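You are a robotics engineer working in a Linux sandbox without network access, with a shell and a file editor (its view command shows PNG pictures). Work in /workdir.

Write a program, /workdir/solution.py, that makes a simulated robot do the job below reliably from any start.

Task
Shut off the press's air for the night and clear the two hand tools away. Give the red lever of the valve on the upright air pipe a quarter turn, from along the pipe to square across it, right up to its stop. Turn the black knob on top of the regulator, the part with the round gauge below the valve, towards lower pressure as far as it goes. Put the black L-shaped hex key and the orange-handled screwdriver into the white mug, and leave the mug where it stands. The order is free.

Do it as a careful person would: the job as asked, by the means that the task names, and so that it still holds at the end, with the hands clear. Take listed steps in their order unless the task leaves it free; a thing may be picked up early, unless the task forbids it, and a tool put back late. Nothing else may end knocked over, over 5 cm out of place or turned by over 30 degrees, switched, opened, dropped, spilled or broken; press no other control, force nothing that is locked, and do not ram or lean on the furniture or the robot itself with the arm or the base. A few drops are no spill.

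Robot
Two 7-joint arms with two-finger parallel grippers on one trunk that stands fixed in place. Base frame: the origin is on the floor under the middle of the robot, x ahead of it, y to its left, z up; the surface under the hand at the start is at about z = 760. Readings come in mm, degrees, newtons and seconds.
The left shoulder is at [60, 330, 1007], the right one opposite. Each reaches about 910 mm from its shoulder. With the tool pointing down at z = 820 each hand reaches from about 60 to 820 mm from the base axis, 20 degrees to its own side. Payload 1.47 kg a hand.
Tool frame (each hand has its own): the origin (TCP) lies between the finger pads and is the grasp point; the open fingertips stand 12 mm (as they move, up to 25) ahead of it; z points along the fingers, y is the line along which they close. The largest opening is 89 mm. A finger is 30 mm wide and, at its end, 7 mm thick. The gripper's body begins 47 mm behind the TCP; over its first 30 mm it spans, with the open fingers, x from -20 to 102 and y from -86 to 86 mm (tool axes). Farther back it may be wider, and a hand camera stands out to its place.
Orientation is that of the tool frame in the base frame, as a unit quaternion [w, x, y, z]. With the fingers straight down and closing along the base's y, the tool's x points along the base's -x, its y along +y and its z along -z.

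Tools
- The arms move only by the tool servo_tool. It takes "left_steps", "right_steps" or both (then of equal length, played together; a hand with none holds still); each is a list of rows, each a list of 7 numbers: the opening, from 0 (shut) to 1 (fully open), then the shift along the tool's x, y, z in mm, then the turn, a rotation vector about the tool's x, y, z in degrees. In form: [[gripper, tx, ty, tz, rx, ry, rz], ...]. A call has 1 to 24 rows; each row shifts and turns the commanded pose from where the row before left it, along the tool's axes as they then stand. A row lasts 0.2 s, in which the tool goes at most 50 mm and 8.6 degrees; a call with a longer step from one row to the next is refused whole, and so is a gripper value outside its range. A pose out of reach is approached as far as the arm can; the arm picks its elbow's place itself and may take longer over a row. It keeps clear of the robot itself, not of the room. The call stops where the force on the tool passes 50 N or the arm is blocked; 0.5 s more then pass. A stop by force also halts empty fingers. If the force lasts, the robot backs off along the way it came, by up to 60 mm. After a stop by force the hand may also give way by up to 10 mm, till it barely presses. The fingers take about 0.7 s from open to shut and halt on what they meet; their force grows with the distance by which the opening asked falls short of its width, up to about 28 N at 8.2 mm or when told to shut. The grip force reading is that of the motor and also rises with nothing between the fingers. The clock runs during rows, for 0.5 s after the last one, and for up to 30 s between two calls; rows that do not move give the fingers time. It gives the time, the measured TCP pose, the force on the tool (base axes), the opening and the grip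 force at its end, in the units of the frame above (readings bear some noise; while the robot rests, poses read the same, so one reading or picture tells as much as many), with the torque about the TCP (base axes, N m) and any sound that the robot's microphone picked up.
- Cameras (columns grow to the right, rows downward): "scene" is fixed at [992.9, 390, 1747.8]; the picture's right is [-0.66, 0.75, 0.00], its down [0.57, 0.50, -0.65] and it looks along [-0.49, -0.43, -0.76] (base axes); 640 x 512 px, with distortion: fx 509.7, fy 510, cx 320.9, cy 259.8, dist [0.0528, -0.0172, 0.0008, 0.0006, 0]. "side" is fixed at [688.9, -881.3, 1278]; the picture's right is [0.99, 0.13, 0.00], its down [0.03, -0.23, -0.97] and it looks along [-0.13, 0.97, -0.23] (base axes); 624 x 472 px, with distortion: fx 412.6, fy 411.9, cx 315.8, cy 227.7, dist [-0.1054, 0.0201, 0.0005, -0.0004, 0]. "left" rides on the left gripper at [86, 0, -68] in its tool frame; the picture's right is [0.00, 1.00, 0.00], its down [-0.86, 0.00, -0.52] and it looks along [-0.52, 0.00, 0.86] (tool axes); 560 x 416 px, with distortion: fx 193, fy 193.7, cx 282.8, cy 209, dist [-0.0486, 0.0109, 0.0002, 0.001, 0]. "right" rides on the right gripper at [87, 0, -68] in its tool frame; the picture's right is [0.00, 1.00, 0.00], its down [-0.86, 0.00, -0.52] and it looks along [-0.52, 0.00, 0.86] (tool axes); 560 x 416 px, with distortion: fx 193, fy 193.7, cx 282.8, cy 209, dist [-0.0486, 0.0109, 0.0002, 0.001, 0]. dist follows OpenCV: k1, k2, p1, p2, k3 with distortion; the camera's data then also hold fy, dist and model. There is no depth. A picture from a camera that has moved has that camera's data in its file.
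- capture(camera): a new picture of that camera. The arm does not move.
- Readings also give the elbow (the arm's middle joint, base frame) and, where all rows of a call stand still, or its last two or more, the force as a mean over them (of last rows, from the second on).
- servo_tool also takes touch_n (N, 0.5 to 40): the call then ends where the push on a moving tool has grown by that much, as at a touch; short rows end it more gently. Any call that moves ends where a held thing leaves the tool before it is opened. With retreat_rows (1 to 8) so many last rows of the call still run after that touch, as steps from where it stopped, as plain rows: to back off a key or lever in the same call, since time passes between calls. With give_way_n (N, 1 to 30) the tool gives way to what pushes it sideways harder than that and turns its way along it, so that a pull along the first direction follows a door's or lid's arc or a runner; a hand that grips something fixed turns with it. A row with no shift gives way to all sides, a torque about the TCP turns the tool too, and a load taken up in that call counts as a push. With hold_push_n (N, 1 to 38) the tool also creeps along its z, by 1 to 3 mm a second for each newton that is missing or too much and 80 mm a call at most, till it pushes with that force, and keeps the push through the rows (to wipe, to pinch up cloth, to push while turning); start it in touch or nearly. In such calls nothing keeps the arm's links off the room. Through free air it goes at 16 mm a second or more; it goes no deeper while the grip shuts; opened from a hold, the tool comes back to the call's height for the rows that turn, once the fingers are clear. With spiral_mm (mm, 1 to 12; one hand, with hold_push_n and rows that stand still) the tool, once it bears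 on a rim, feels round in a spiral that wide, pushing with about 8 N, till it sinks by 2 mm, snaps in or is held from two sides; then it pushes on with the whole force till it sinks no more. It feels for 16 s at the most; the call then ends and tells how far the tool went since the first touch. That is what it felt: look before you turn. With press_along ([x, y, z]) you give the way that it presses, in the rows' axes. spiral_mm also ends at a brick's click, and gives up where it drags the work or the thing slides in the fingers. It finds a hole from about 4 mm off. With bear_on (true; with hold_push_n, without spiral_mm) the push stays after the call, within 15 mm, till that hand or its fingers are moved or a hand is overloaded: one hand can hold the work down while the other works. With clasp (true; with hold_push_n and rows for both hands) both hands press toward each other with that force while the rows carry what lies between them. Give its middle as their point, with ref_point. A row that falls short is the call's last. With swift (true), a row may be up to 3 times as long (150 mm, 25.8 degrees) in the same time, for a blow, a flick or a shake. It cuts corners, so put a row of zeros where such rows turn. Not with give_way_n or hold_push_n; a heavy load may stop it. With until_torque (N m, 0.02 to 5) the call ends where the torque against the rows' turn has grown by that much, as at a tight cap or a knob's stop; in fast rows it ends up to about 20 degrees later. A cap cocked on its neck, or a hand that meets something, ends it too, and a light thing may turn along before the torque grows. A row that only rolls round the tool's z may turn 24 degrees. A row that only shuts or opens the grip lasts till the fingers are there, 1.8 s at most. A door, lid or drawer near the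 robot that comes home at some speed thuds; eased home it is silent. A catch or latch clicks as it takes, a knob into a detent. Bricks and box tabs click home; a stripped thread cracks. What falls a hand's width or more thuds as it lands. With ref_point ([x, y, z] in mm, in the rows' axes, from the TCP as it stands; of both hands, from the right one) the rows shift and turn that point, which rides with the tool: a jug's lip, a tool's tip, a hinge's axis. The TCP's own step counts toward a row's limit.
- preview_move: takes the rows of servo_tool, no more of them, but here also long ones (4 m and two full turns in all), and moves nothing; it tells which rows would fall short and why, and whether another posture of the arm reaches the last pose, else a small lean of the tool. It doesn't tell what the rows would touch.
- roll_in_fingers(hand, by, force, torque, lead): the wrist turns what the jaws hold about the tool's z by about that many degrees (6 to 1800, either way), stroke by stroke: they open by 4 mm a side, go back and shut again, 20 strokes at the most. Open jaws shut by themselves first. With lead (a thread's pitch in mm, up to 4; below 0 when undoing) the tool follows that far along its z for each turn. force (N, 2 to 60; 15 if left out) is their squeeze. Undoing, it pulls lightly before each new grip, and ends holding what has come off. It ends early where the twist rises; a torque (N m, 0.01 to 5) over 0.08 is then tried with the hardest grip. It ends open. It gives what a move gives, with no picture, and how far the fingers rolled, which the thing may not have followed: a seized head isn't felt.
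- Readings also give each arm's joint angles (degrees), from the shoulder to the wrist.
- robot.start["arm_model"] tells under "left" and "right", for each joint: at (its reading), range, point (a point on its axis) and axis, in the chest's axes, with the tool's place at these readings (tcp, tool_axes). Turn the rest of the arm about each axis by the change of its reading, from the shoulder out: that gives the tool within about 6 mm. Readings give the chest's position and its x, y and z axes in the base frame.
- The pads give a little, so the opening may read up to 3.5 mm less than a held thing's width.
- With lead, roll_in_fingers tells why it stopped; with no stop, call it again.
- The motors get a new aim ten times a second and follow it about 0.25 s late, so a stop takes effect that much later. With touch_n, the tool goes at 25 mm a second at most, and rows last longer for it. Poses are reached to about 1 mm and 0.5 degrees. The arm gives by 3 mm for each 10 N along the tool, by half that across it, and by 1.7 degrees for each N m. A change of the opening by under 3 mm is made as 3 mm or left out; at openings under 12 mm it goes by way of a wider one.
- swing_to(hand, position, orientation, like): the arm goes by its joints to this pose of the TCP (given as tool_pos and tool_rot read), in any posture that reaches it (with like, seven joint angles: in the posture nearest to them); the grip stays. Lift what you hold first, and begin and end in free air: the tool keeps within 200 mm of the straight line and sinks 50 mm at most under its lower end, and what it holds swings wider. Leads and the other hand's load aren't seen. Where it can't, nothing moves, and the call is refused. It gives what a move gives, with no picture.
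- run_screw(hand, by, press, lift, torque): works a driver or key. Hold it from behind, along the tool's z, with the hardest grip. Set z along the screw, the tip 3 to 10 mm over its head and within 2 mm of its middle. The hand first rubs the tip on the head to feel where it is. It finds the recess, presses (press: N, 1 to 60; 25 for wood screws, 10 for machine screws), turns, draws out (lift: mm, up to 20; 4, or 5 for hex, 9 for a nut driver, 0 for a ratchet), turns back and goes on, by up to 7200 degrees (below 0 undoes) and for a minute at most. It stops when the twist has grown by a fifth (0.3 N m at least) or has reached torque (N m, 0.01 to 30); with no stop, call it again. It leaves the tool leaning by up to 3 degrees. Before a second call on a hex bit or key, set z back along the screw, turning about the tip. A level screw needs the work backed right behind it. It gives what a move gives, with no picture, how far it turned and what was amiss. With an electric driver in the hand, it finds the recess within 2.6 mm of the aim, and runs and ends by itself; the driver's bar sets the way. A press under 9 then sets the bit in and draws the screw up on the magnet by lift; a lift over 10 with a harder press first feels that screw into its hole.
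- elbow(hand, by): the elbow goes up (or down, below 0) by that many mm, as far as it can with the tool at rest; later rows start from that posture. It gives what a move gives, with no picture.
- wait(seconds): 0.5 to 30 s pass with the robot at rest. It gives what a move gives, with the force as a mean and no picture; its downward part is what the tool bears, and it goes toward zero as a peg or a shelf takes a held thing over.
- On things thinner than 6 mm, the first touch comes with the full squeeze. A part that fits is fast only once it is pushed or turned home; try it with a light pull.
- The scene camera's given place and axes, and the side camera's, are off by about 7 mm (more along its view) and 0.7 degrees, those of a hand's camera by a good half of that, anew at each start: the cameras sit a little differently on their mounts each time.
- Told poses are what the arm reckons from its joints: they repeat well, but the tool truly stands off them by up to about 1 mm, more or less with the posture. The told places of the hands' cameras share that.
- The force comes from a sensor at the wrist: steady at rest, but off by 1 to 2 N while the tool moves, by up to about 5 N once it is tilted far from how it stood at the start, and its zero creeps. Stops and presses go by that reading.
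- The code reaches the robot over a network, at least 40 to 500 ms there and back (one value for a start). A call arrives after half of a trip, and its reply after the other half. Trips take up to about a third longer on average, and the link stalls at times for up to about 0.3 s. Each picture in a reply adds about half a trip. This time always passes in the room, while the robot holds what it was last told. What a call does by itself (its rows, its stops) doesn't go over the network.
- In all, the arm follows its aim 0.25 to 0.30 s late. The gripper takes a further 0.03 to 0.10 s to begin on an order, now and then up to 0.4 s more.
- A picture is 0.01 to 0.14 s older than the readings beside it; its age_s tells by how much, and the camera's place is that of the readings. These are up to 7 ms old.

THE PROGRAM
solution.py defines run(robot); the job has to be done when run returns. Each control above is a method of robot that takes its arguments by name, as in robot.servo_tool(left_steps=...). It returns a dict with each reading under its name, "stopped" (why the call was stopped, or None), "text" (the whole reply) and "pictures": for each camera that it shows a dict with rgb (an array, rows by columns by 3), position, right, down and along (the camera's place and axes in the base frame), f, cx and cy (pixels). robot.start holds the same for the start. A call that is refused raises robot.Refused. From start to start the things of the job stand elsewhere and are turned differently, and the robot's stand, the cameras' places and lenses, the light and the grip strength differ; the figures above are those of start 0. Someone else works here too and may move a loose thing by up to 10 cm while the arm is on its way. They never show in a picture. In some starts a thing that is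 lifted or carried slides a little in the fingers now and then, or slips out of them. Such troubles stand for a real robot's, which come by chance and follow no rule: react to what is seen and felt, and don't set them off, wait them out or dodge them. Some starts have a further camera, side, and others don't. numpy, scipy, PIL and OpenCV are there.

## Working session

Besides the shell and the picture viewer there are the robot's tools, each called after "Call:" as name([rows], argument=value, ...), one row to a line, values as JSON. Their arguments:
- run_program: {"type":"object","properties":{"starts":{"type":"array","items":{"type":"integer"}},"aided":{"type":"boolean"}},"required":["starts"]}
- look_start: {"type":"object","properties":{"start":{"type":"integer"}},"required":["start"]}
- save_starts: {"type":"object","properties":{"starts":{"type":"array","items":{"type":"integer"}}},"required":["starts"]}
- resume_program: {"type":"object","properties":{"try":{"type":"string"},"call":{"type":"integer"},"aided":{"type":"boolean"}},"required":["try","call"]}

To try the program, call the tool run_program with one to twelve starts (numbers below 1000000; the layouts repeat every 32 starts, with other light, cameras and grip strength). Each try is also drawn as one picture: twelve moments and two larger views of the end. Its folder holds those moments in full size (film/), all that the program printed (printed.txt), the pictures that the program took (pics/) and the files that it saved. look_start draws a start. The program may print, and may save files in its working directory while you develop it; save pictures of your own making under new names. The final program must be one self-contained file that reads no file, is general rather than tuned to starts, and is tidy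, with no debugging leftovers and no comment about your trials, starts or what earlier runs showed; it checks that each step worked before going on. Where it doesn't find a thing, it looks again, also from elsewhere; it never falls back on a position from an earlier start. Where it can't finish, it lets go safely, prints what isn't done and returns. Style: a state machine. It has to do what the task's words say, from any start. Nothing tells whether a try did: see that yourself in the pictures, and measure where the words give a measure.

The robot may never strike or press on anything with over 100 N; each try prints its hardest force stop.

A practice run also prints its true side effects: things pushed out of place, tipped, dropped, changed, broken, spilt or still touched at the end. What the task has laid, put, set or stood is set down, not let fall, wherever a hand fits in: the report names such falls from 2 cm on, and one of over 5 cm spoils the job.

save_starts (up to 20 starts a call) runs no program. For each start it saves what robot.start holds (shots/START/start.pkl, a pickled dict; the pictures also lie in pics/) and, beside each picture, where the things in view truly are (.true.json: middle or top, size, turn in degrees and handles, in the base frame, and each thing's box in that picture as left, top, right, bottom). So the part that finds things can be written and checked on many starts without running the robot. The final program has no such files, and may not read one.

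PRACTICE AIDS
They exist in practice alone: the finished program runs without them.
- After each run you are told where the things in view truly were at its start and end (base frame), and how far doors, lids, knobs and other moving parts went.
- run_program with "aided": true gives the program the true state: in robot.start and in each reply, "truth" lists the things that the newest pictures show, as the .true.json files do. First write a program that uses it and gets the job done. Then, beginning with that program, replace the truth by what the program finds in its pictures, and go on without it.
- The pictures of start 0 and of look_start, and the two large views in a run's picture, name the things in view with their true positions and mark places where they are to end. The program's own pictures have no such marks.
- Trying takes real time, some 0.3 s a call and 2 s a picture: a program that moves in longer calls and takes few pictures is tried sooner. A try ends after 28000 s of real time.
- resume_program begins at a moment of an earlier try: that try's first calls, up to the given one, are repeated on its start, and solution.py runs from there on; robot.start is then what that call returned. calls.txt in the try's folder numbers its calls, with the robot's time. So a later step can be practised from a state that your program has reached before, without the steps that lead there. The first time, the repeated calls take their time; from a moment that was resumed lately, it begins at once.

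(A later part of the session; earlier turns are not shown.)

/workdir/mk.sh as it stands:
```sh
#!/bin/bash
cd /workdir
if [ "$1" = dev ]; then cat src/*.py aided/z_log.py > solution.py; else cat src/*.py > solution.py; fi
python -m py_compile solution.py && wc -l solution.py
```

```bash
cd /workdir && cat aided/z_log.py && sed -n 125,150p runs/051_start2071/calls.txt | cut -c1-160
```

```text
# ---------------------------------------------------------------- development log (not in the final program)
import pickle, time as _time
np.set_printoptions(suppress=True)


_RESUME, _FITTING, _FETCHED = 2048, (850, 50, 0), {}


def _true_states(T):
    out = {}
    if 'hex key' in T:
        k = T['hex key']; off = np.array(k['centre']) - k['handles'][0]; side = heading(k['yaw'] + 90)
        fl = off @ side < 0; c = np.array(k['centre']) - 15.3 * side * (-1 if fl else 1)
        sl = np.degrees(np.arcsin(np.clip((k['foot_top_z'][1] - k['foot_top_z'][0] - 5) / 95, 0, 1)))
        out[KEY.name] = (c[0], c[1], k['yaw'], sl)
    if 'cross screwdriver' in T:
        d = T['cross screwdriver']; out[DRIVER.name] = (d['centre'][0], d['centre'][1], d['yaw'] + 180, -4.2)
    if 'mug' in T:
        m = T['mug']; out['mug'] = (*(np.array(m['centre']) - 18.5 * heading(m['yaw']))[:2], m['yaw'], 0)
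    if 'red air valve' in T:
        v = T['red air valve']; ax = -unit(v['axis']); p = np.array(v['pivot']) + 29 * ax
        out['fitting'] = (p[0], p[1], bearing(ax), 0)
    return out


class _Spy:
    def __init__(self, robot):
        self.robot, self.start, self.Refused = robot, robot.start, robot.Refused
        self.T = {t['name']: t for t in robot.start.get('truth', [])}
        self.seen, self.n, self.last, self.tag, self.calls = {}, 0, robot.start, 'start', 0
        self.watch(robot.start)

    def watch(self, r):
        for t in r.get('truth', []):
            self.T[t['name']] = t
            if t['name'] in ('hex key', 'cross screwdriver', 'mug') and np.abs(np.array(t['centre']) - self.seen.get(t['name'], np.zeros(3))).max() > 3:
                self.seen[t['name']] = np.array(t['centre']); print('        true', t['name'], t['centre'], t['yaw'], t['tilt'])

    def __getattr__(self, name):
        def call(**k):
            try:
                r = getattr(self.robot, name)(**k)
            except self.Refused as e:
                print('     REFUSED', name, str(e)[:200]); raise
            self.calls += 1
            if name == 'capture':
                self.n += 1
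                rd = {a: v for a, v in self.last.items() if a not in ('pictures', 'text', 'truth')}
                self.watch(r)
                pickle.dump((r['pictures'][k['camera']], rd, dict(self.T), [t['name'] for t in r.get('truth', [])]), open(f'{self.n:02d}_{self.tag}.pkl', 'wb'))
                print(f'   picture {self.n:02d}', k['camera'])
                return r
            if r['stopped'] and 'passed its limit' in r['stopped']:
                h = k.get('hand') or ('left' if 'left_steps' in k else 'right')
                print('     FORCE', name, h, self.last[h + '_joint angles'], '->', r[h + '_joint angles'], 'like', np.round(k.get('like', 0), 1).tolist(), r[h + '_width'], r[h + '_tool_pos'], r[h + '_ft_force'], r[h + '_torque'], r['stopped'][:90], r.get('sound'))
            self.last = r
            if name == 'servo_tool':
                h = 'left' if 'left_steps' in k else 'right'
                if r['stopped'] or self.tag in ('stow', 'fetch', 'prop', 'recover', 'push_lever') or self.tag == 'turn_knob' and 'until_torque' in k:
                    print(f"     #{self.calls} t={r['time_s']:.0f} {h[0]} n{len(k[h + '_steps'])}", r[h + '_tool_pos'], 'F', r[h + '_ft_force'], 'w', r[h + '_width'], (r[h + '_torque'], round(k.get('until_torque', 0), 2)) if self.tag == 'turn_knob' else '', (r['stopped'] or '')[:75], r.get('sound') or '')
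            elif r['stopped']:
                print('     STOPPED', name, r['stopped'])
            self.watch(r)
            return r
        return call


def run(robot):
    spy = _Spy(robot)
    resumed = robot.start['time_s'] > 0
    if resumed:
        spy.start = pickle.load(open(f'/workdir/shots/{_RESUME}/start.pkl', 'rb'))
    job = Job(spy)
    if resumed:
        b = job.body; b.reading = spy.last = robot.wait(seconds=0.5)
        b.aim = {h: b.pose(h) for h in HANDS}; b.asked = {h: b.width(h) for h in HANDS}
        job.world.fitting, job.world.lever, job.turned = standing(*_FITTING), 90.0, {'knob', 'valve'}
        job.fetched.update(_FETCHED)
        job.locate = job.survey
    began = _time.process_time()

    def err(name, pose):
        t = _true_states(spy.T).get(name)
        mine = np.array([*pose[0][:2], bearing(pose[1][:, 0]), slope(pose)])
        return f'{mine.round(1)}' + ('' if t is None else f' err {np.r_[mine[:2] - t[:2], wrap(mine[2:] - t[2:])].round(1)}')

    def spied(fn, show):
        def inner(*a, **k):
            r = fn(*a, **k); show(r, *a); return r
        inner.__name__ = fn.__name__
        return inner
    g = globals()
    for name in FINDERS:
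        FINDERS[name] = spied(FINDERS[name], lambda r, *a, name=name: print(f'   find {name} {r[1]:.2f}', None if r[0] is None else r[0][[0, 1, 3]].round()))
    for name in ('find_fitting', 'find_pointer', 'orange_in_mug', 'streak_in_mug', 'camera_offset', 'bared_bench'):
        g[name] = spied(g[name], lambda r, *a, name=name: print('  ', name, [None if x is None else np.round(x, 2).tolist() for x in (r if isinstance(r, tuple) else [r])]))
    w = job.world
    job.planner.swing_path = spied(job.planner.swing_path, lambda r, *a: r or print('   NOSWING', a[0], [np.round(x, 1).tolist() for x in a[1:]]))
    job.planner.way_out = spied(job.planner.way_out, lambda r, h, q, *a: r and print('   way out', (r[0] - job.planner.arms[h].pose(q)[0]).round()))
    job.body.hop = spied(job.body.hop, lambda r, h, q: r or print('   BADHOP', h, q.round(1).tolist(), job.body.joints(h).tolist()))
    job.eyes.note = spied(job.eyes.note, lambda r, name, *a: print('   noted', name, err(name, w.mug if name == 'mug' else w.on_bench[name])))
    job.eyes.refit = spied(job.eyes.refit, lambda r, *a: w.lever < 3 and print('   fitting', err('fitting', w.fitting)))

    def entering(fn):
        def inner():
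            spy.tag = fn.__name__
            st = job.step
            more = f'{job.goal} {st.state.__name__} {st.part and st.part.name} {st.route.hand} n{len(st.route.option.poses)} cost {st.route.cost:.1f}' if fn.__name__ in ('approach', 'fetch', 'prop', 'stow', 'turn_knob', 'push_lever') else ''
            print(f"#{spy.calls} t={spy.last['time_s']:.0f} cpu={_time.process_time() - began:.0f} {fn.__name__.upper()} {more}")
            return fn()
        inner.__name__ = fn.__name__
        return inner
    for name in ('locate', 'survey', 'choose', 'approach', 'turn_knob', 'push_lever', 'fetch', 'prop', 'stow', 'recover', 'finish'):
        setattr(job, name, entering(getattr(job, name)))
    job.run()
    print(' ' * 3000)
125 218.4 s servo_tool
126 219.6 s servo_tool
127 221.2 s servo_tool
128 227.5 s servo_tool
129 233.1 s servo_tool
130 234.8 s servo_tool
131 236.0 s servo_tool
132 237.9 s servo_tool
133 239.8 s swing_to
134 241.5 s swing_to
135 243.3 s swing_to
136 245.9 s swing_to
137 246.1 s capture
138 254.0 s swing_to
139 255.9 s swing_to
140 257.8 s swing_to
141 259.3 s swing_to
142 260.7 s swing_to
143 260.9 s capture
144 268.0 s swing_to
145 269.4 s swing_to
146 271.1 s swing_to
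147 271.3 s capture
148 276.8 s swing_to
149 278.4 s swing_to
150 280.2 s swing_to
```

```bash
cd /workdir && cat src/i_eyes.py src/g_sight.py
```

```text
# ---------------------------------------------------------------- looking

PIPE_SPOTS = ((850, 100), (800, 430), (850, -200), (950, 0), (950, 350), (750, -400))
BENCH_SPOTS = ((-520, -130), (-300, -200), (-300, 0), (-560, -340), (-560, 50), (-150, -120), (-430, -380))
CLOSE_BY, FROM_AFAR = (240, 300, 370), (370, 330, 410)
FINDERS = {"mug": find_mug, DRIVER.name: find_driver, KEY.name: find_key}
LEAST_MATCH = {"fitting": 0.5, "mug": 0.4, DRIVER.name: 0.55, KEY.name: 0.48}
DOUBT = 0.12             # a match that is this near to the least one is worth another look


class Eyes:
    """Looks with the hands' cameras and keeps the world up to date."""

    def __init__(self, robot, body, world):
        self.robot, self.body, self.world = robot, body, world
        self.of_fingers = {hand: [View(robot.start["pictures"][hand], body.pose(hand))] for hand in HANDS}
        self.of_fitting = []
        self.of_scene = View(robot.start["pictures"]["scene"])
        self.offsets = {}
        self.last_states = {}
        self.shifts = itertools.cycle(((0, 0), (50, 60), (-40, -60), (60, -40), (-40, 50)))

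    def capture(self, camera):
        return self.robot.capture(camera=camera)["pictures"][camera]

    def view(self, hand):
        """A new picture with open fingers; the first few of each hand also tell how its camera is mounted."""
        self.body.grip(hand, WIDEST)
        view = View(self.capture(hand), self.body.pose(hand))
        if len(self.of_fingers[hand]) < 5:
            self.of_fingers[hand].append(view)
            self.offsets[hand] = camera_offset(self.of_fingers[hand])
        for each in self.of_fingers[hand] + [view]:
            each.mount(self.offsets[hand])
        return view

    def look(self, target, distances, downs, yaws):
        """Take a camera to where it sees the target and give its picture, or None if neither gets there."""
        route = self.body.best_route(look_work(np.array(target, float), distances, downs, yaws))
        if route is None:
            return None
        self.body.begin(route, WIDEST)
        return self.view(route.hand)

    def look_down(self, target, distances, fan=30):
        yaws = bearing(self.world.fitting[1][:, 0]) + np.arange(-fan, fan + 1, 15)
        return self.look(target, distances, (90, 80, 68), yaws)

    def locate_fitting(self):
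        """Look along the back of the bench for the red lever, then make sure of it from close by."""
        world = self.world
        for x, y in PIPE_SPOTS:
            view = self.look((x, y, 930), (520, 580, 640), (26, 34), bearing((x, y / 2)) + np.arange(-20, 21, 10))
            for close in (False, True):
                state, score = find_fitting(view) if view else (None, 0.0)
                world.fitting = standing(*state[[0, 1, 3]]) if score > LEAST_MATCH["fitting"] else None
                if world.fitting is None:
                    break
                if close:
                    self.note_fitting(view)
                    return True
                view = self.look(out_of(world.fitting, (-20, -45, 1020)), (300, 260, 340), (22, 30),
                                 state[3] + np.arange(-20, 21, 10))
        return False

    def note_fitting(self, view):
        """Fit the fitting and the bench's edge to all the pictures that were taken before the lever was moved."""
        if self.world.lever < 3 and len(self.of_fitting) < 6:
            self.of_fitting.append(view)
            self.refit(self.of_fitting, fitting_outline(0, BENCH_EDGE), (3, 3, 0, 3, 0, 0))

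    def refit(self, views, outline, spread):
        place, R = self.world.fitting
        state, _ = refine(views, outline, np.array([*place, bearing(R[:, 0]), 0, 0]), spread)
        self.world.fitting = standing(*state[[0, 1, 3]])

    def see_lever(self, hand):
        """The lever's angle, or None if it can't be made out."""
        view = self.view(hand)
        self.note_fitting(view)
        return find_pointer(view, LEVER_OUTLINE, self.world.fitting, PIVOT)

    def see_regulator(self, hand):
        """Place the fitting by this close look alone; gives the angle of the gauge's needle, or None."""
        view = self.view(hand)
        self.note_fitting(view)
        self.refit([view], fitting_outline(self.world.lever), (3, 3, 0, 0, 0, 0))
        return find_pointer(view, NEEDLE_OUTLINE, self.world.fitting, DIAL)

    def note(self, name, view, state):
        """Enter a thing in the world."""
        world = self.world
        if name == "mug":
            world.mug = standing(*state[:2], find_handle(view, state[:3]))
        elif name == DRIVER.name:
            world.on_bench[name] = DRIVER_OUTLINE.pose(state)
        else:
            state = resting_key(view, state, world.on_bench.get(DRIVER.name))
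            world.on_bench[name] = KEY_OUTLINE.pose(state)
        self.last_states[name] = state

    def confirm(self, name, view):
        """Find a thing again near its last place, where a weaker match will do; tells whether it was found."""
        last = self.last_states[name]
        state, score = FINDERS[name](view, self.world, last)
        unmoved = span(state, last) < 8 and abs(wrap(state[3] - last[3])) < 6
        found = score > LEAST_MATCH[name] - DOUBT * unmoved
        if found:
            self.note(name, view, state)
        return found

    def seek(self, name, views, spots):
        """Find a thing in these pictures, adding more from above it or the spots till it is sure; tells if it was."""
        least, finds, doubted = LEAST_MATCH[name], [], []
        while True:
            finds += [(*FINDERS[name](view, self.world), view) for view in views[len(finds):]]
            state, score, best_view = max(finds, key=lambda find: find[1], default=(None, 0.0, None))
            if abs(score - least) < DOUBT and all(span(state, place) > 40 for place in doubted):
                doubted.append(state)
                view = self.look_down((*state[:2], BENCH), CLOSE_BY)
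            elif score < least + DOUBT and spots:
                view = self.look_down(*spots.pop(0))
            else:
                break
            if view:
                views.append(view)
                self.note_fitting(view)
        if score > least:
            self.note(name, best_view, state)
        return score > least

    def look_into_mug(self):
        """Note where the mug stands and what is in it; gives the picture, or None if the mug is not where it was."""
        world = self.world
        for _ in range(3):
            place = world.mug[0]
            view = self.look_down(place + MUG_RIM * Z, (260, 300, 350), fan=90)
            if not view or not self.confirm("mug", view):
                return None
            if np.linalg.norm(world.mug[0] - place) < 12:
                break
        if orange_in_mug(view, world.mug[0]) > 0.05:
            world.in_mug[DRIVER.name] = (np.zeros(3), (MUG_RIM - MUG_FLOOR) * Z)
        else:
            world.in_mug.clear()
            yaw, depth = streak_in_mug(view, world.mug[0])
            if depth > 0.17:
                world.in_mug[KEY.name] = (4 * heading(yaw), 33 * heading(yaw) + (MUG_RIM - MUG_FLOOR) * Z)
        return view

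    def mug_has_moved(self):
        """Whether the fixed camera now shows bare bench where it showed the mug."""
        view = View(self.capture("scene"))
        moved = bared_bench(self.of_scene, view, self.world.mug[0]) > 0.12
        if moved:
            self.of_scene = view
        return moved

    def survey(self):
        """Find the mug and the tools that are not in it, first where they were last, then from ever other spots."""
        world, shift = self.world, next(self.shifts)
        spots = [((*self.last_states[name][:2], BENCH), CLOSE_BY) for name in (KEY.name, DRIVER.name)
                 if name in self.last_states and name not in world.in_mug]
        spots += [(out_of(world.fitting, (*np.add(spot, shift), BENCH)), FROM_AFAR) for spot in BENCH_SPOTS]
        views = []
        view = world.mug and self.look_into_mug()
        view = view or self.seek("mug", views, spots) and self.look_into_mug()
        if view:
            views.append(view)
        else:
            world.mug, world.in_mug = None, {}
        for name in (DRIVER.name, KEY.name):
            if name in world.in_mug or not self.seek(name, views, spots):
                world.on_bench.pop(name, None)


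# ---------------------------------------------------------------- outlines

# Weights for the logarithms of red, green and blue: how the inside of an edge differs from its outside.
DARK, PALE, GREY, BLACK, RUBBER = (-1.2, 0, 0), (0, 0, 1.2), (-1.5, 0, 1.5), (-1.7, 0, 1.1), (-1.5, 0, 0.7)
RED, BRASS, ORANGE = (1.5, -1.5, 0), (0.8, 0.8, -1.6), (1.5, 0, -1.5)


def edge(first, last, count, colour, out, radius=0.0, facing=(0, 0, 0)):
    """Bits of the outline of a line with that radius: place, tangent, outward side, seen from, colour, radius."""
    first, last = np.array(first, float), np.array(last, float)
    places = [first + (last - first) * (k + 0.5) / count for k in range(count)]
    return np.array([[*place, *unit(last - first), *out, *facing, *colour, radius] for place in places])


def bar(first, last, count, colour, radius):
    """Both sides of a round bar."""
    return [edge(a, b, count, colour, (0, 0, 0), radius) for a, b in ((first, last), (last, first))]


def ring(centre, radius, count, colour, side=1, facing=0, frame=np.eye(3)):
    """A circle about the frame's z; with facing, only its near (1) or far (-1) part counts."""
    bits = []
    for yaw in np.arange(count) * 360 / count:
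        out, along = frame @ heading(yaw), frame @ heading(yaw + 90)
        place = centre + radius * out
        bits.append(edge(place - along, place + along, 1, colour, side * out, facing=facing * out))
    return np.vstack(bits)


def mirrored(bits):
    return np.vstack([bits, bits * ((1, -1, 1) * 4 + (1, 1, 1, 1))])


class Outline:
    """The edges of a thing in its own frame, in parts that all have to show."""

    def __init__(self, *parts, seesaw=0.0):
        bits = np.vstack(parts).astype(np.float32)
        self.place, self.tangent, self.out, self.facing, self.colour = (bits[:, k:k + 3] for k in range(0, 15, 3))
        self.radius = bits[:, 15]
        self.parts = np.repeat(np.eye(len(parts), dtype=np.float32), [len(part) for part in parts], axis=0)
        self.seesaw = seesaw      # when it slopes, it rests this far from its origin

    def poses(self, states):
        """The poses for rows of x, y, z, yaw, pitch and roll."""
        points = states[:, :3] + self.seesaw * np.abs(np.sin(np.radians(states[:, 4:5]))) * Z
        return points, Rotation.from_euler("ZYX", states[:, 3:], degrees=True).as_matrix()

    def pose(self, state):
        points, turns = self.poses(state[None])
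        return points[0], turns[0]


HAND_OUTLINE = Outline(
    mirrored(edge((11, 44.4, 9.2), (-11, 44.4, 9.2), 7, DARK, Z)),
    mirrored(edge((-14, 44.4, 6), (-14, 44.4, -24), 7, DARK, -X)),
    mirrored(edge((14.5, 47, 10.1), (14.5, 50, 10.1), 3, DARK, Z)),
    mirrored(edge((14.5, 53.5, -6), (14.5, 53.7, -24), 7, DARK, Y)),
    mirrored(edge((11.4, 64.4, -40), (11.4, 71.4, -47), 7, DARK, Y)),
    edge((26.7, -25, -49.1), (26.7, 25, -49.1), 10, PALE, Z))
KEY_OUTLINE = Outline(
    *bar((-46, 0, 0), (-2, 0, 0), 5, BLACK, 2.9), *bar((-2, 0, 0), (40, 0, 0), 5, BLACK, 2.9),
    *bar((45, 7, 0), (45, 32, 0), 4, BLACK, 2.9), np.vstack(bar((-44, 0, 0), (44, 0, 0), 4, GREY, 2.9)),
    np.vstack([edge((-46, -1, 0), (-46, 1, 0), 2, BLACK, -X, 2), edge((44, 31.5, 0), (46, 31.5, 0), 2, BLACK, Y, 2)]),
    seesaw=KEY_BEND)
DRIVER_GRIP = np.vstack(bar((29, 0, 0), (43, 0, 0), 2, RUBBER, 15) + bar((43, 0, 0), (83, 0, 0), 5, RUBBER, 16.2))
DRIVER_OUTLINE = Outline(
    DRIVER_GRIP, DRIVER_GRIP,
    np.vstack([edge((26.5, -7, 12.2), (26.5, 7, 12.2), 6, GREY, -X), edge((86, -9, 15), (86, 9, 15), 3, GREY, X)]),
    *bar((-8, 0, 0), (-98, 0, 0), 9, GREY, 3))
MUG_OUTLINE = Outline(
    ring(MUG_RIM * Z, MUG_OUTER + 0.5, 40, PALE, facing=-1),
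    ring(MUG_RIM * Z, MUG_INNER - 0.5, 20, np.multiply(PALE, 2), side=-1))
HANDLE_OUTLINE = Outline(*bar((48, 0, 838), (72, 0, 832), 6, PALE, 7))
LEVER_OUTLINE = Outline(
    *(edge((0, 5.5 * side, SLEEVE[0] + 3), (0, 5.5 * side, SLEEVE[1] - 3), 9, RED, side * Y, 3.5) for side in (1, -1)),
    np.vstack([edge((0, -6, SLEEVE[0] + 3), (0, 6, SLEEVE[0] + 3), 3, RED, -Z, 3),
               edge((0, -6, SLEEVE[1] - 3), (0, 6, SLEEVE[1] - 3), 3, RED, Z, 3)]))
NEEDLE_OUTLINE = Outline(*bar((-1, 0, 3), (-1, 0, 18), 8, (0.8, -2, 0), 0.8))
BENCH_EDGE = edge((-620, BENCH_SIDE, BENCH), (-60, BENCH_SIDE, BENCH), 16, ORANGE, Y)


def fitting_outline(lever, *more):
    """The lever at that angle, the valve's body, the dial and the knob."""
    R, sleeve = turn(-X, lever), LEVER_OUTLINE
    return Outline(
        np.column_stack([sleeve.place @ R.T + PIVOT, sleeve.tangent @ R.T, sleeve.out @ R.T, sleeve.facing,
                         sleeve.colour, sleeve.radius]),
        np.vstack(bar((0, 0, 1094), (0, 0, 1118), 4, BRASS, 15)),
        ring(DIAL, DIAL_RADIUS, 20, PALE, frame=axes(X, Z)),
        np.vstack([*bar(KNOB + 4 * Z, KNOB + 26 * Z, 4, DARK, KNOB_RADIUS),
                   ring(KNOB, KNOB_RADIUS, 12, DARK, facing=1)]), *more)


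# ---------------------------------------------------------------- matching outlines to pictures

# What an open hand hides from its own camera, in the tool's frame; this is the left half.
OWN_HAND = np.array([(20, 0, -45), (20, 33, -45), (-17, 48, -32), (-17, 42, -25), (-17, 42, 14), (17, 42, 14),
                     (17, 54, 14), (17, 60, -22), (17, 76, -32), (17, 100, -62), (30, 110, -95), (50, 0, -95)], float)


class View:
    """A picture and its camera; a hand's camera comes with the tool's pose."""

    def __init__(self, picture, tool=None):
        self.picture, self.tool = picture, tool
        self.told = np.array(picture["position"], float)
        self.eye = self.told
        self.R = np.array([picture["right"], picture["down"], picture["along"]], float).T
        rgb = cv2.GaussianBlur(np.asarray(picture["rgb"], np.float32), (0, 0), 0.6)
        self.image = np.dstack([np.log(rgb + 10), np.ones(rgb.shape[:2], np.float32)])

    def mount(self, offset):
        """Take the camera as standing this far from its told place in the tool's frame, and blank out the hand."""
        self.eye = self.told + self.tool[1] @ offset
        corners = np.vstack([OWN_HAND, OWN_HAND[::-1] * (1, -1, 1)])
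        border = np.vstack([chain(a, b, 6) for a, b in zip(corners, corners[1:])])
        pixels = self.pixels((out_of(self.tool, border) - self.eye) @ self.R)
        clear = np.ones(self.image.shape[:2], np.float32)
        cv2.fillPoly(clear, [np.round(pixels).astype(np.int32)], 0)
        self.image[..., 3] = clear

    def pixels(self, seen):
        """Pixels of points in the camera's frame."""
        k1, k2, p1, p2, k3 = self.picture.get("dist", (0,) * 5)
        depth = np.maximum(seen[..., 2], 1e-3)
        x, y = np.clip(seen[..., 0] / depth, -3, 3), np.clip(seen[..., 1] / depth, -3, 3)
        square = x * x + y * y
        scale = 1 + square * (k1 + square * (k2 + square * k3))
        u = x * scale + 2 * p1 * x * y + p2 * (square + 2 * x * x)
        v = y * scale + p1 * (square + 2 * y * y) + 2 * p2 * x * y
        focal = self.picture["f"]
        u, v = focal * u + self.picture["cx"], self.picture.get("fy", focal) * v + self.picture["cy"]
        return np.stack([u, v], -1) - 0.5

    def colours(self, seen):
        """The logarithms of the colours at a table of points in the camera's frame, and whether each shows."""
        found = cv2.remap(self.image, self.pixels(seen).astype(np.float32), None, cv2.INTER_LINEAR)
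        return found[..., :3], (found[..., 3] > 0.99) & (seen[..., 2] > 20)

    def colours_at(self, points):
        return self.colours((points - self.eye) @ self.R)

    def contrast(self, outline, states, slack, gain):
        """For each state and bit of the outline: how well the edge shows, and whether it is in sight."""
        points, turns = outline.poses(states)
        to_camera = (turns.transpose(0, 2, 1) @ self.R).astype(np.float32)
        ray = outline.place - ((self.eye - points)[:, None] @ turns).astype(np.float32)
        normal = np.cross(outline.tangent, ray)
        normal /= np.sqrt((normal ** 2).sum(-1, keepdims=True)) + 1e-6
        normal *= np.where((normal * outline.out).sum(-1, keepdims=True) < 0, np.float32(-1), np.float32(1))
        seen, normal = ray @ to_camera, normal @ to_camera
        step = np.float32(slack / self.picture["f"]) * np.abs(seen[..., 2])
        inward = np.where(outline.radius > 0, np.maximum(outline.radius - step, 0), -step)
        inside, shown_in = self.colours(seen + inward[..., None] * normal)
        outside, shown_out = self.colours(seen + (outline.radius + step)[..., None] * normal)
        shown = shown_in & shown_out & ((ray * outline.facing).sum(-1) <= 0)
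        return np.tanh(gain * ((inside - outside) * outline.colour).sum(-1)) * shown, shown


def match(views, outline, states, slack=1.5, strict=0.0):
    """How well an outline shows in each state, up to 1; a strict match minds the worst part more than the contrast."""
    scores = []
    for first in range(0, len(states), 4000):
        some = states[first:first + 4000]
        contrast, shown = map(sum, zip(*(view.contrast(outline, some, slack, 0.7 + 3 * strict) for view in views)))
        counts = np.maximum(shown.astype(np.float32) @ outline.parts, 0.5 * outline.parts.sum(0))
        parts = contrast @ outline.parts / counts
        scores.append((1 - strict) * parts.mean(1) + strict * parts.min(1))
    return np.concatenate(scores)


def refine(views, outline, state, spread, rounds=8):
    """The best state near this one, by ever closer random samples; also how well it matches."""
    rng = np.random.default_rng(0)
    for shrink in 0.65 ** np.arange(rounds):
        samples = np.vstack([state, state + rng.normal(size=(250, 6)) * spread * shrink])
        scores = match(views, outline, samples, 1 + 2 * shrink)
        state = samples[np.argsort(-scores)[:1 if shrink > 0.5 else 6]].mean(0)
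    return state, match(views, outline, state[None], 2.5, 0.5)[0]


def search(view, outline, states, spread, last=None, keep=6, handicap=lambda states: 0.0):
    """The best of many rough states and the last known one once they are refined, and how well it matches."""
    found = [] if last is None else [refine([view], outline, last, spread)]
    scores = match([view], outline, states, 3.5, 0.25) - handicap(states) if len(states) else []
    while len(found) < keep and np.max(scores, initial=0) > 0.1:
        best = states[np.argmax(scores)]
        found.append(refine([view], outline, best, spread))
        apart = np.abs(states - best)
        scores = np.where((apart[:, :2].max(1) < 14) & (np.abs(wrap(apart[:, 3:])).max(1) < 25), 0, scores)
    found = [(state, score - handicap(state)) for state, score in found]
    return max(found, key=lambda pair: pair[1], default=(None, 0.0))


def camera_offset(views):
    """How far a hand's camera stands from its told place, going by the outline of the open fingers."""
    blank = [View(dict(view.picture, position=into(view.tool, view.told), right=view.R[:, 0] @ view.tool[1],
                       down=view.R[:, 1] @ view.tool[1], along=view.R[:, 2] @ view.tool[1])) for view in views]
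    shifts = np.array([(*shift, 0, 0, 0) for shift in itertools.product(np.arange(-13.5, 14, 1.5), repeat=3)])
    best = shifts[match(blank, HAND_OUTLINE, shifts, 4).argmax()]
    return -refine(blank, HAND_OUTLINE, best, (2, 2, 2, 0, 0, 0))[0][:3]
```

```bash
cd /workdir && cat src/a_head.py src/c_world.py src/e_ways.py
```

```text
"""Shut off the press's air and put the hex key and the screwdriver into the mug.

Lengths are in mm and angles in degrees, in the base frame unless said otherwise.
A pose is a pair (point, rotation matrix).
"""
import itertools
from collections import Counter
from dataclasses import dataclass, field, replace

import cv2
import numpy as np
from scipy import ndimage
from scipy.spatial.transform import Rotation

X, Y, Z = np.eye(3)
HANDS = ("left", "right")
BENCH = 760.0            # height of the bench top
WIDEST = 89.0            # largest opening of the fingers

# The air fitting, in its own frame: origin on the floor under the pipe, x from the
# lever towards the pipe, y away from the regulator.
PIVOT = np.array([-29.0, 0.0, 1125.0])
SLEEVE = (32.0, 101.0)   # the lever's red sleeve, from the pivot
SLEEVE_HALF = (4.0, 9.0)
KNOB = np.array([0.0, -95.0, 956.0])
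KNOB_RADIUS, KNOB_HEIGHT, KNOB_TRAVEL = 16.5, 30.0, 320.0
DIAL = np.array([-42.0, -95.0, 931.0])
DIAL_RADIUS = 21.5
NEEDLE_AT_ZERO = 132.0   # from straight up, towards y
BENCH_FRONT, BENCH_SIDE = -635.0, 153.0

MUG_INNER, MUG_OUTER = 36.0, 39.5
MUG_FLOOR, MUG_RIM = BENCH + 8, BENCH + 95


class Setback(Exception):
    """A step did not work out; the state machine decides what to try next."""


# ---------------------------------------------------------------- geometry

def unit(v):
    v = np.asarray(v, float)
    return v / np.maximum(np.linalg.norm(v, axis=-1, keepdims=True), 1e-12)


def turn(axis, degrees):
    return Rotation.from_rotvec(unit(axis) * np.radians(degrees)).as_matrix()


def heading(degrees):
    angle = np.radians(degrees)
    return np.stack([np.cos(angle), np.sin(angle), np.zeros_like(angle)], -1)


def bearing(v):
    return np.degrees(np.arctan2(v[1], v[0]))


def span(a, b):
    """The distance between points, seen from above."""
    return np.linalg.norm(a[..., :2] - b[..., :2], axis=-1)


def wrap(degrees):
    return (degrees + 180) % 360 - 180


def axes(z, x):
    """The rotation with this z axis, and its x axis as near to x as can be."""
    z = unit(z)
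    x = unit(x - z * (x @ z))
    return np.column_stack([x, np.cross(z, x), z])


def aimed(yaw, pitch):
    """The tool pointing towards yaw and down by pitch, with its camera on top."""
    return turn(Z, yaw) @ turn(Y, pitch) @ axes(X, Z)


def rotvec(R):
    return Rotation.from_matrix(R).as_rotvec()


def into(pose, points):
    return (np.asarray(points, float) - pose[0]) @ pose[1]


def out_of(pose, points):
    return np.asarray(points, float) @ pose[1].T + pose[0]


def shifted(pose, by):
    return pose[0] + by, pose[1]


def backed(pose, by):
    return shifted(pose, -by * pose[1][:, 2])


def chain(first, last, count):
    return np.linspace(np.array(first, float), np.array(last, float), count)


# ---------------------------------------------------------------- things and obstacles

@dataclass
class HandTool:
    """A tool's shape in its own frame; x runs towards the end that goes into the mug first."""
    name: str
    balls: np.ndarray        # centre and radius of balls that wrap it
    height: float            # of its origin over the bench as it lies
    droop: float             # of its x axis as it lies
    foot: np.ndarray         # middle of the end that goes in first
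    thickness: float         # where it is held
    opening: float           # of the fingers before they take it
    release: float           # of the fingers to let it go
    tip_clearance: float     # of the fingers over the bench as they take it


KEY = HandTool("hex key", np.vstack([chain((-45, 0, 0, 2.8), (45, 0, 0, 2.8), 13),
                                     chain((45, 8, 0, 2.8), (45, 31, 0, 2.8), 4)]),
               2.5, 0.0, np.array([47.5, 8.0, 0.0]), 5.0, 24.0, 13.0, 0.0)
DRIVER = HandTool("screwdriver", np.vstack([chain((86, 0, 0, 17), (53, 0, 0, 16.5), 4),
                                            chain((38, 0, 0, 15), (9, 0, 0, 12), 3),
                                            chain((-8, 0, 0, 3), (-99, 0, 0, 3), 10)]),
                  11.0, -4.2, np.array([102.0, 0.0, 0.0]), 25.0, 44.0, 42.0, 1.5)
SHAFT = replace(DRIVER, thickness=6.0, opening=26.0, release=26.0, tip_clearance=0.0)
HANDLE = replace(DRIVER, thickness=32.0, opening=52.0, release=52.0, tip_clearance=3.0)
RAISED_KEY = replace(KEY, opening=20.0, tip_clearance=3.0)
TOOLS = {tool.name: tool for tool in (KEY, DRIVER)}
PROPPED = 6.0                        # the least slope of a key that the fingers can reach round
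KEY_BEND, KEY_PROP = 45.0, -8.0      # along the key: its short arm, and where it is laid on the screwdriver's shaft
SHORT_ARM = 31.0                     # the length of the key's short arm


def lying(tool, x, y, yaw, flipped=False):
    return np.array([x, y, BENCH + tool.height]), turn(Z, yaw) @ turn(Y, tool.droop) @ turn(X, 180 * flipped)


def tilted(key, degrees):
    """The key with its long arm raised about the short one."""
    bend, R = out_of(key, KEY_BEND * X), turn(np.cross(Z, key[1][:, 0]), degrees) @ key[1]
    return bend - KEY_BEND * R[:, 0], R


def crossing(key, driver):
    """How far along the key and along the screwdriver their axes cross, seen from above."""
    lines = np.column_stack([key[1][:2, 0], -driver[1][:2, 0]])
    return np.linalg.lstsq(lines, (driver[0] - key[0])[:2], rcond=None)[0]


def slope_onto(driver, along_driver, run):
    """The slope of a key's long arm that lies on the screwdriver's shaft this far from its lower end."""
    rise = out_of(driver, along_driver * X)[2] + 5.5 - BENCH - KEY.height
    return np.degrees(np.arcsin(rise / run))


def load_of(tool, pose):
    return np.column_stack([out_of(pose, tool.balls[:, :3]), tool.balls[:, 3]])


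def slope(key):
    return np.degrees(np.arcsin(-key[1][2, 0]))


def standing(x, y, yaw):
    return np.array([x, y, 0.0]), turn(Z, yaw)


def box(pose, low, high):
    middle, half = (np.array(high) + low) / 2, (np.array(high) - low) / 2

    def distance(points):
        over = np.abs(into(pose, points) - middle) - half
        return np.linalg.norm(np.maximum(over, 0), axis=-1) + np.minimum(over.max(-1), 0)
    return distance


def tube(centre, outer, bottom, top, inner=None):
    inner = -outer if inner is None else inner

    def distance(points):
        radius = np.hypot(points[..., 0] - centre[0], points[..., 1] - centre[1])
        aside = np.maximum(radius - outer, inner - radius)
        beyond = np.maximum(points[..., 2] - top, bottom - points[..., 2])
        return np.hypot(np.maximum(aside, 0), np.maximum(beyond, 0)) + np.minimum(np.maximum(aside, beyond), 0)
    return distance


def heap(centres, radii):
    def distance(points):
        square = (points ** 2).sum(-1)[..., None] - 2 * points @ centres.T + (centres ** 2).sum(-1)
        return (np.sqrt(np.maximum(square, 0)) - radii).min(-1)
    return distance


def lever_pose(fitting, angle):
    """The lever's frame: origin at the pivot, z along the lever."""
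    return out_of(fitting, PIVOT), fitting[1] @ turn(-X, angle)


def fixed_equipment(fitting):
    """The air fitting and the equipment that it serves, by name."""
    def at(x, y):
        return out_of(fitting, (x, y, 0))
    bends = [(0, -125, 933), (-4, -172, 921), (-15, -198, 881), (-31, -224, 842), (-38, -256, 821), (-38, -300, 812)]
    hose = np.vstack([chain(a, b, 5) for a, b in zip(bends, bends[1:])])
    return [("pipe", tube(at(0, 0), 12.5, 920, 3000)),
            ("pipe", tube(at(0, 0), 20, 1088, 1160)),
            ("pipe", box(fitting, (-13, -75, 920), (13, 0, 946))),
            ("stand", box(fitting, (-33, -33, BENCH), (33, 33, BENCH + 7))),
            ("stand", box(fitting, (10, -20, BENCH), (24, 20, 1055))),
            ("stand", box(fitting, (-18, -21, 975), (24, 21, 995))),
            ("regulator", box(fitting, (-44, -118, 908), (23, -72, KNOB[2]))),
            ("regulator", tube(at(*KNOB[:2]), 18, 835, 910)),
            ("knob", tube(at(*KNOB[:2]), KNOB_RADIUS, KNOB[2], KNOB[2] + KNOB_HEIGHT)),
            ("hose", heap(out_of(fitting, hose), 8.0)),
            ("press", box(fitting, (-72, -1400, 798), (15, -299, 836))),
            ("press", box(fitting, (-85, -1400, BENCH), (60, -375, 836))),
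            ("press", box(fitting, (-65, -1400, BENCH), (15, -465, 885))),
            ("rods", box(fitting, (-245, -1100, BENCH), (-70, -376, 800))),
            ("rods", box(fitting, (-372, -1100, BENCH), (-245, -432, 800)))]


@dataclass
class World:
    """What has been seen so far."""
    fitting: tuple = None
    lever: float = 0.0
    mug: tuple = None                                # x towards its handle
    on_bench: dict = field(default_factory=dict)     # a tool's name: its pose
    in_mug: dict = field(default_factory=dict)       # a tool's name: where its foot and its top are from the mug's axis

    def obstacles(self):
        robot = standing(0, 0, 0)
        found = [("bench", lambda points: points[..., 2] - BENCH),
                 ("robot", tube((-30, 0), 55, 0, 1600)),
                 ("robot", box(robot, (-130, -170, 1470), (70, 170, 1700))),
                 ("robot", tube((60, 330), 62, 0, 1060)), ("robot", tube((60, -330), 62, 0, 1060))]
        if self.fitting is None:
            found.append(("unseen", lambda points: 640 - points[..., 0]))
        else:
            found += fixed_equipment(self.fitting)
            found.append(("lever", box(lever_pose(self.fitting, self.lever), (-4, -9, -12), (4, 9, SLEEVE[1]))))
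        if self.mug is None:
            found.append(("unseen", lambda points: points[..., 2] - MUG_RIM - 30))
        else:
            found.append(("mug", tube(self.mug[0], MUG_OUTER, BENCH, MUG_RIM, MUG_INNER)))
            found.append(("mug", box(self.mug, (MUG_OUTER, -14, BENCH + 20), (78, 14, MUG_RIM - 8))))
            if DRIVER.name in self.in_mug:
                found.append(("mug", tube(self.mug[0], 85, MUG_RIM, MUG_RIM + 115)))
        for name, pose in self.on_bench.items():
            balls = load_of(TOOLS[name], pose)
            found.append((name, heap(balls[:, :3], balls[:, 3] + 5)))
        return found


# ---------------------------------------------------------------- ways to do the work

SHUT_FINGERS = np.vstack([chain((x, 7 * side, tip_reach(0)), (x, 12 * side, tip_reach(0) - 36), 37)
                          for x in (-15, 15) for side in (-1, 1)])


@dataclass
class Push:
    """How the shut fingers lie against the lever's trailing side; they roll with it and bear on its far end."""
    fitting: tuple
    radius: float
    attitude: np.ndarray     # of the tool at the lever's stop

    def pose(self, angle, gap=0.0):
        """The tool's pose, and how far the fingers reach past the lever's front face."""
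        lever = lever_pose(self.fitting, angle)
        R = self.attitude @ turn(Z, 86 - angle)
        edges = SHUT_FINGERS @ R.T @ lever[1]
        x = 11 - edges[:, 0].max()
        beside = edges[np.abs(edges[:, 0] + x) <= SLEEVE_HALF[0] + 0.5]
        if not len(beside):
            beside = edges
        y = -SLEEVE_HALF[1] - gap - beside[:, 1].max()
        tips = edges[::37]
        reach = tips[tips[:, 1] > tips[:, 1].max() - 3, 0].max() + x + SLEEVE_HALF[0]
        return (out_of(lever, (x, y, self.radius - tips[:, 2].mean())), R), reach

    def angle(self, tcp):
        """How far the lever is turned when the fingers bear on it from there."""
        return min(np.arange(0, 105, 0.5), key=lambda angle: np.linalg.norm(self.pose(angle)[0][0] - tcp))


def lever_work(fitting, angle):
    """Stand off, go in beside the lever, push it round, ease off, come out."""
    options = []
    for yaw, pitch, radius, roll in itertools.product(range(-30, 31, 10), (-12, 0, 12), (90, 76), (0, 90, -90)):
        push = Push(fitting, radius, fitting[1] @ aimed(yaw, pitch) @ turn(Z, roll))
        arc, reaches = zip(*(push.pose(a) for a in np.linspace(angle, 96, 7)))
        if min(reaches) > 9:
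            first, last = push.pose(angle, 8)[0], push.pose(90, 8)[0]
            poses = [backed(first, 90), first, *arc[1:], last, backed(last, 90)]
            cost = (15 - min(reaches)) / 4 + (abs(yaw) + abs(pitch)) / 40 + (90 - radius) / 10 + (roll == 0)
            options.append(Option(poses, cost, detail=push))
    return Work(options, [Leg(0)] + [Leg(0, ("lever",), slack=2)] * 9, hardest=2)


KNOB_OPENING = 52.0


def knob_work(fitting):
    """Stand off, then go round the knob from the start of a stroke to its end."""
    centre = out_of(fitting, KNOB + 22.5 * Z)
    options = []
    for middle, stroke, pitch, ahead in itertools.product(range(-48, 49, 6), (54, 38, 24, 14), (12, 4, 20), (11, 16)):
        grips = [backed((centre, fitting[1] @ aimed(middle + part * stroke, pitch)), ahead) for part in (-0.5, 0, 0.5)]
        cost = 80 / stroke + abs(pitch - 12) / 16 + (ahead - 11) / 5
        options.append(Option([backed(grips[0], 80), *grips], cost, detail=(stroke, ahead)))
    return Work(options, [Leg(KNOB_OPENING)] + [Leg(KNOB_OPENING, ("knob",), slack=2)] * 3, hardest=2)


def pinch(tool, point, along, pitch, roll=0.0, camera_behind=True):
    """The pose for taking a lying bar: the fingers aim at the point and lean along the bar by pitch."""
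    along = unit(along * (1, 1, 0))
    R = turn(along, roll) @ turn(np.cross(along, Z), pitch) @ axes(-Z, -along if camera_behind else along)
    lowest = (np.vstack([tip_corners(tool.thickness), tip_corners(tool.opening)]) @ R.T)[:, 2].min()
    height = BENCH + tool.tip_clearance - lowest
    return point + R[:, 2] * (height - point[2]) / R[2, 2], R


def grips(tool, pose):
    """Grips by the end that stays on top in the mug, each with its cost."""
    along = pose[1][:, 0]
    if tool is KEY:
        return [(pinch(KEY, out_of(pose, (-42, 0, 0)), along, 0), 0)]
    if tool is RAISED_KEY:
        return [(pinch(tool, out_of(pose, (-38 + pitch / 8, 0, 0)), along, pitch, roll, behind),
                 abs(pitch) / 30 + abs(roll) / 15)
                for (pitch, behind), roll in itertools.product(
                    ((0, True), (12, True), (-12, True), (24, False), (34, False)), (0, 12, -12))]
    return [(pinch(DRIVER, out_of(pose, (3 + pitch / 8, 0, 0)), along, pitch, roll, behind),
             abs(pitch) / 12 + abs(roll) / 5)
            for (pitch, behind), roll in itertools.product(
                ((0, True), (10, True), (-10, True), (0, False), (12, False), (22, False)), (0, 6, -6))]


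def stances(tool, world):
    """Ways for a tool to stand in the mug: its yaw and lean, its foot's place and a cost.

    The key leans on the far wall and leaves the near half free. The handle goes down where there is most room,
    nearer to the key, which gives way, than to the wall.
    """
    floor = world.mug[0] + MUG_FLOOR * Z
    spots = np.array([(x, y, 0) for x in range(-18, 19, 2) for y in range(-18, 19, 2)])
    heights = chain((0, 0, 4), (0, 0, MUG_RIM - MUG_FLOOR), 8)
    for yaw, lean in itertools.product(range(0, 360, 20), (13, 19) if tool.name == KEY.name else (3, 9, 15)):
        if tool.name == KEY.name:
            yield yaw, lean, floor + (17 - lean) * heading(yaw) + 14 * Z, abs(lean - 13) / 12
            continue
        axis = spots[:, None] + heights + heights[:, 2:] * np.tan(np.radians(lean)) * heading(yaw)
        room = MUG_INNER - np.linalg.norm(axis[..., :2], axis=2).max(1)
        for foot, top in world.in_mug.values():
            room = np.minimum(room, heap(chain(foot, top, 20), 2.5)(axis).min(1) + 9)
        for gap in (4, 12):
            yield yaw, lean, floor + spots[room.argmax()] + gap * Z, max(0, 27 - room.max()) / 3 + gap / 12


def placings(tool, held, stands):
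    """The poses over the mug, in it and drawn back for a tool held at this pose in the hand, with their cost."""
    foot = out_of(held, tool.foot)
    upright = axes(-held[1][:, 0], Z).T
    for yaw, lean, spot, cost in stands:
        tip = turn(Z, yaw) @ turn(Y, lean)
        R = tip @ upright
        inside = (spot - R @ foot, R)
        way_in, way_out = (tip[:, 2], -R[:, 2]) if tool is DRIVER else (Z, unit(Z - R[:, 2]))
        yield [shifted(inside, (MUG_RIM + 24 - spot[2]) * way_in), inside, shifted(inside, 85 * way_out)], cost


def in_hand(grip, pose):
    return into(grip, pose[0]), grip[1].T @ pose[1]


def taking_legs(tool):
    on_bench = (tool.name, "bench") + (DRIVER.name,) * (tool is RAISED_KEY)
    return [Leg(tool.opening), Leg(tool.opening, on_bench, slack=2), Leg(tool.thickness, on_bench, True, 2)]


def pick_work(tool, pose, world):
    """Stand off, take the tool, lift it, and stand it in the mug."""
    options, stands = [], list(stances(tool, world))
    for grip, cost in grips(tool, pose):
        held = in_hand(grip, pose)
        taking = [backed(grip, 80), grip, shifted(grip, 120 * Z)]
        options += [Option(taking + poses, cost + more, load_of(tool, held))
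                    for poses, more in placings(tool, held, stands)]
    placing = [Leg(tool.thickness, (tool.name,), True), Leg(tool.thickness, (tool.name,), True, 2),
               Leg(tool.release, (tool.name,), slack=1)]
    return Work(options, taking_legs(tool) + placing, hardest=1)


def pinches(part, pose, shoulder):
    """Grips on a part of a tool that are good enough to slide it over the bench."""
    if part is KEY:
        spots, twists = [((x, 0, 0), X) for x in (-32, -5, 21)] + [((45, 22, 0), Y)], ((0, 0), (0, 20))
    elif part is HANDLE:
        spots, twists = [((x, 0, 0), X) for x in (50, 68)], ((0, 0), (12, 0))
    else:
        spots = [((x, 0, 0), X) for x in (-30, -55, -75)]
        twists = ((0, 0), (12, 0), (22, 0), (0, 20), (12, 20), (12, 35), (22, 35))
    leans = {(pitch, side * roll, side * skew) for pitch, (roll, skew), side
             in itertools.product((0, 15, 28, 38, 48, 57), twists, (1, -1)) if pitch > 30 or not skew}
    for (spot, line), way, (pitch, roll, skew) in itertools.product(spots, (1, -1), sorted(leans)):
        along = turn(Z, skew) @ pose[1] @ line * way
        if not pitch or along @ (pose[0] - shoulder) > 0:
            ahead = (15 / np.cos(np.radians(pitch)) - 5) * (pitch > 0)
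            yield (pinch(part, out_of(pose, spot) + ahead * along, along, pitch, roll, camera_behind=False),
                   pitch / 30 + (roll / 12) ** 2 + (skew / 20) ** 2)


def way_clear(tool, world):
    """The shortest slide that takes a tool well clear of the other one without pushing that."""
    own = load_of(tool, world.on_bench[tool.name])
    for name, pose in world.on_bench.items():
        if name == tool.name:
            continue
        balls = load_of(TOOLS[name], pose)
        ways = heading(np.arange(0, 360, 15))[:, None] * np.arange(0, 140, 4)[:, None]
        gaps = (heap(balls[:, :3], balls[:, 3])(ways[:, :, None] + own[:, :3]) - own[:, 3]).min(2)
        gentle = np.minimum.accumulate(gaps, axis=1) >= min(gaps[0, 0], 5) - 1.5
        lengths = np.where(gentle & (gaps > 12), np.linalg.norm(ways, axis=2), np.inf)
        return ways[np.unravel_index(lengths.argmin(), lengths.shape)]
    return np.zeros(3)


def sliding_legs(tool):
    """The legs for standing off, taking, parting from the other tool and carrying."""
    off, taking, carrying = taking_legs(tool)
    return off, taking, replace(carrying, touches=("bench", *TOOLS)), carrying


def fetch_work(tool, world, shoulder, lift):
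    """Stand off, pinch the tool where it can be reached, take it to a handier place at that lift, come away."""
    pose, options = world.on_bench[tool.name], []
    places, clear = list(handy_places(tool, world, shoulder)), way_clear(tool, world)
    for grip, cost in pinches(tool, pose, shoulder):
        held = in_hand(grip, pose)
        for shift, more in places:
            there = shifted(grip, shift)
            poses = [backed(grip, 70), grip, shifted(grip, clear + Z), shifted(grip, clear + lift * Z),
                     shifted(there, lift * Z), there, shifted(backed(there, 50), 40 * Z)]
            options.append(Option(poses, cost + more, load_of(tool, held), shifted(pose, shift)))
    off, taking, parting, carrying = sliding_legs(tool)
    return Work(options, [off, taking, parting, carrying, carrying, carrying, taking], hardest=1)


def handy_places(tool, world, shoulder):
    """Shifts that bring a tool well inside the free part of the bench, each with its cost."""
    point = out_of(world.on_bench[tool.name], (20 if tool is KEY else -20) * X)
    others = [pose[0] for name, pose in world.on_bench.items() if name != tool.name]
    for distance, yaw in itertools.product((110, 180, 260), range(0, 360, 24)):
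        place = point + distance * heading(yaw)
        x, y, _ = into(world.fitting, place)
        reach, to_mug = span(place, shoulder), span(place, world.mug[0])
        if -480 < x < -90 and -280 < y < 30 and reach < max(590, span(point, shoulder) - 30):
            astray = max(0, to_mug - 330) + sum(max(0, span(place, there) - 200) for there in others)
            yield (distance * heading(yaw),
                   distance / 300 + max(0, reach - 520) / 40 + max(0, 220 - to_mug) / 30 + astray / 120)


LEANINGS = tuple(itertools.product((-42, -62), (90, -90, 75, -75, 105, -105)))


def leaning_key(driver, along, across, flipped):
    """The key with its short arm on the bench and its long arm on the screwdriver's shaft, there and at that angle."""
    yaw, rise = bearing(driver[1][:, 0]) + across, slope_onto(driver, along, KEY_BEND - KEY_PROP)
    middle = out_of(driver, along * X) + ((KEY_BEND - KEY_PROP) * np.cos(np.radians(rise)) - KEY_BEND) * heading(yaw)
    return tilted(lying(KEY, *middle[:2], yaw, flipped), rise)


def propping_grips(key):
    return [pinch(KEY, out_of(key, 21 * X), key[1][:, 0], 0, camera_behind=behind) for behind in (True, False)]


def pinch_work(key):
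    """Stand off and pinch the key as for propping it."""
    return Work([Option([backed(grip, 70), grip]) for grip in propping_grips(key)], taking_legs(KEY)[:2], hardest=1)


def prop_work(world, which, lift):
    """Stand off, pinch the key, bring it before the shaft, raise its long arm, lay that on the shaft, come away."""
    pose, options, clear = world.on_bench[KEY.name], [], way_clear(KEY, world)
    leaning = leaning_key(world.on_bench[DRIVER.name], *which, flipped=pose[1][2, 2] < 0)
    along = unit(leaning[1][:, 0] * (1, 1, 0))
    before = shifted(tilted(leaning, -slope(leaning)), (58 * along if lift < 20 else 0) + lift * Z)
    raised = shifted(tilted(leaning, 4), max(lift, 7) * Z)
    for grip in propping_grips(pose):
        hand = in_hand(pose, grip)
        keys = [shifted(pose, clear + Z), shifted(pose, clear + lift * Z), before,
                shifted(raised, 58 * along * (lift < 20)), raised, shifted(leaning, 2 * Z)]
        poses = [(out_of(key, hand[0]), key[1] @ hand[1]) for key in keys]
        options.append(Option([backed(grip, 70), grip, *poses, backed(poses[-1], 70)],
                              np.linalg.norm(pose[0] - leaning[0]) / 300, load_of(KEY, in_hand(grip, pose)), leaning))
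    off, taking, laying, carrying = sliding_legs(KEY)
    return Work(options, [off, taking, laying, carrying, carrying, carrying, laying, laying,
                          replace(laying, width=KEY.release, loaded=False)], hardest=1)


def look_work(target, distances, downs, yaws):
    """Poses from which the hand's camera looks at the target; the first of each list is liked best."""
    options = []
    for (i, distance), (j, down), yaw in itertools.product(enumerate(distances), enumerate(downs), yaws):
        R = aimed(yaw, down - CAMERA_TILT)
        camera = target - distance * aimed(yaw, down)[:, 2]
        options.append(Option([(camera - R @ CAMERA_AT, R)], (i + j) / 2 + abs(yaw - np.mean(yaws)) / 60))
    return Work(options, [Leg(WIDEST)])
```

```bash
cd /workdir && grep -n "fitting" runs/051_start2071/printed.txt | head -5; ls runs/051_start2071 | head; python - <<'E'
import json,glob
for f in glob.glob('/workdir/shots/2071/pics/*scene.true.json')+glob.glob('/workdir/shots/2071/*scene.true.json'):
    for t in json.load(open(f)) if isinstance(json.load(open(f)),list) else json.load(open(f)).get('things',[]):
        print(t)
E
head -30 runs/051_start2071/printed.txt
```

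```text
calls.txt
film
film.png
pics
printed.txt
solution.py
{'name': 'red air valve', 'centre': [821.0, 50.0, 1179.0], 'handles': [[821.0, 50.0, 1195.0]], 'moves': 'turns', 'axis': [-1.0, 0.0, 0.0], 'pivot': [821.0, 50.0, 1125.0], 'now': 0.0, 'shut_open': [90.0, 0.0], 'box': [450, 208, 471, 268]}
{'name': 'pressure knob', 'centre': [850.0, -45.0, 971.0], 'handles': [[850.0, -45.0, 973.0]], 'moves': 'turns', 'axis': [0.0, 0.0, -1.0], 'pivot': [850.0, -45.0, 956.0], 'now': 200.0, 'shut_open': [0.0, 320.0], 'box': [421, 353, 444, 380]}
{'name': 'hex key', 'centre': [661.0, 161.0, 762.0], 'size': [95.0, 36.0, 5.0], 'yaw': -117.0, 'tilt': 0, 'foot_top_z': [760.0, 765.0], 'handles': [[652.0, 176.0, 762.0]], 'box': [364, 307, 397, 333]}
{'name': 'mug', 'centre': [381.0, 12.0, 807.0], 'size': [116.0, 78.0, 95.0], 'yaw': -153.0, 'tilt': 0, 'foot_top_z': [760.0, 855.0], 'handles': [[334.0, -13.0, 815.0]], 'box': [228, 272, 277, 323]}
{'name': 'cross screwdriver', 'centre': [748.0, -88.0, 775.0], 'size': [204.0, 34.0, 31.0], 'yaw': -151.0, 'tilt': 0, 'foot_top_z': [760.0, 791.0], 'handles': [[797.0, -60.0, 775.0]], 'box': [311, 408, 415, 427]}
Setback in 'prop': the hex key slipped out of the fingers.
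Not done: the hex key is not in the mug; the screwdriver is not in the mug.
```

```bash
cd /workdir && sed -i 's/^_RESUME, _FITTING, _FETCHED = .*/_RESUME, _FITTING, _FETCHED = 2071, (850, 50, 0), {}/' aided/z_log.py && ./mk.sh dev
```

```text
1993 solution.py
```

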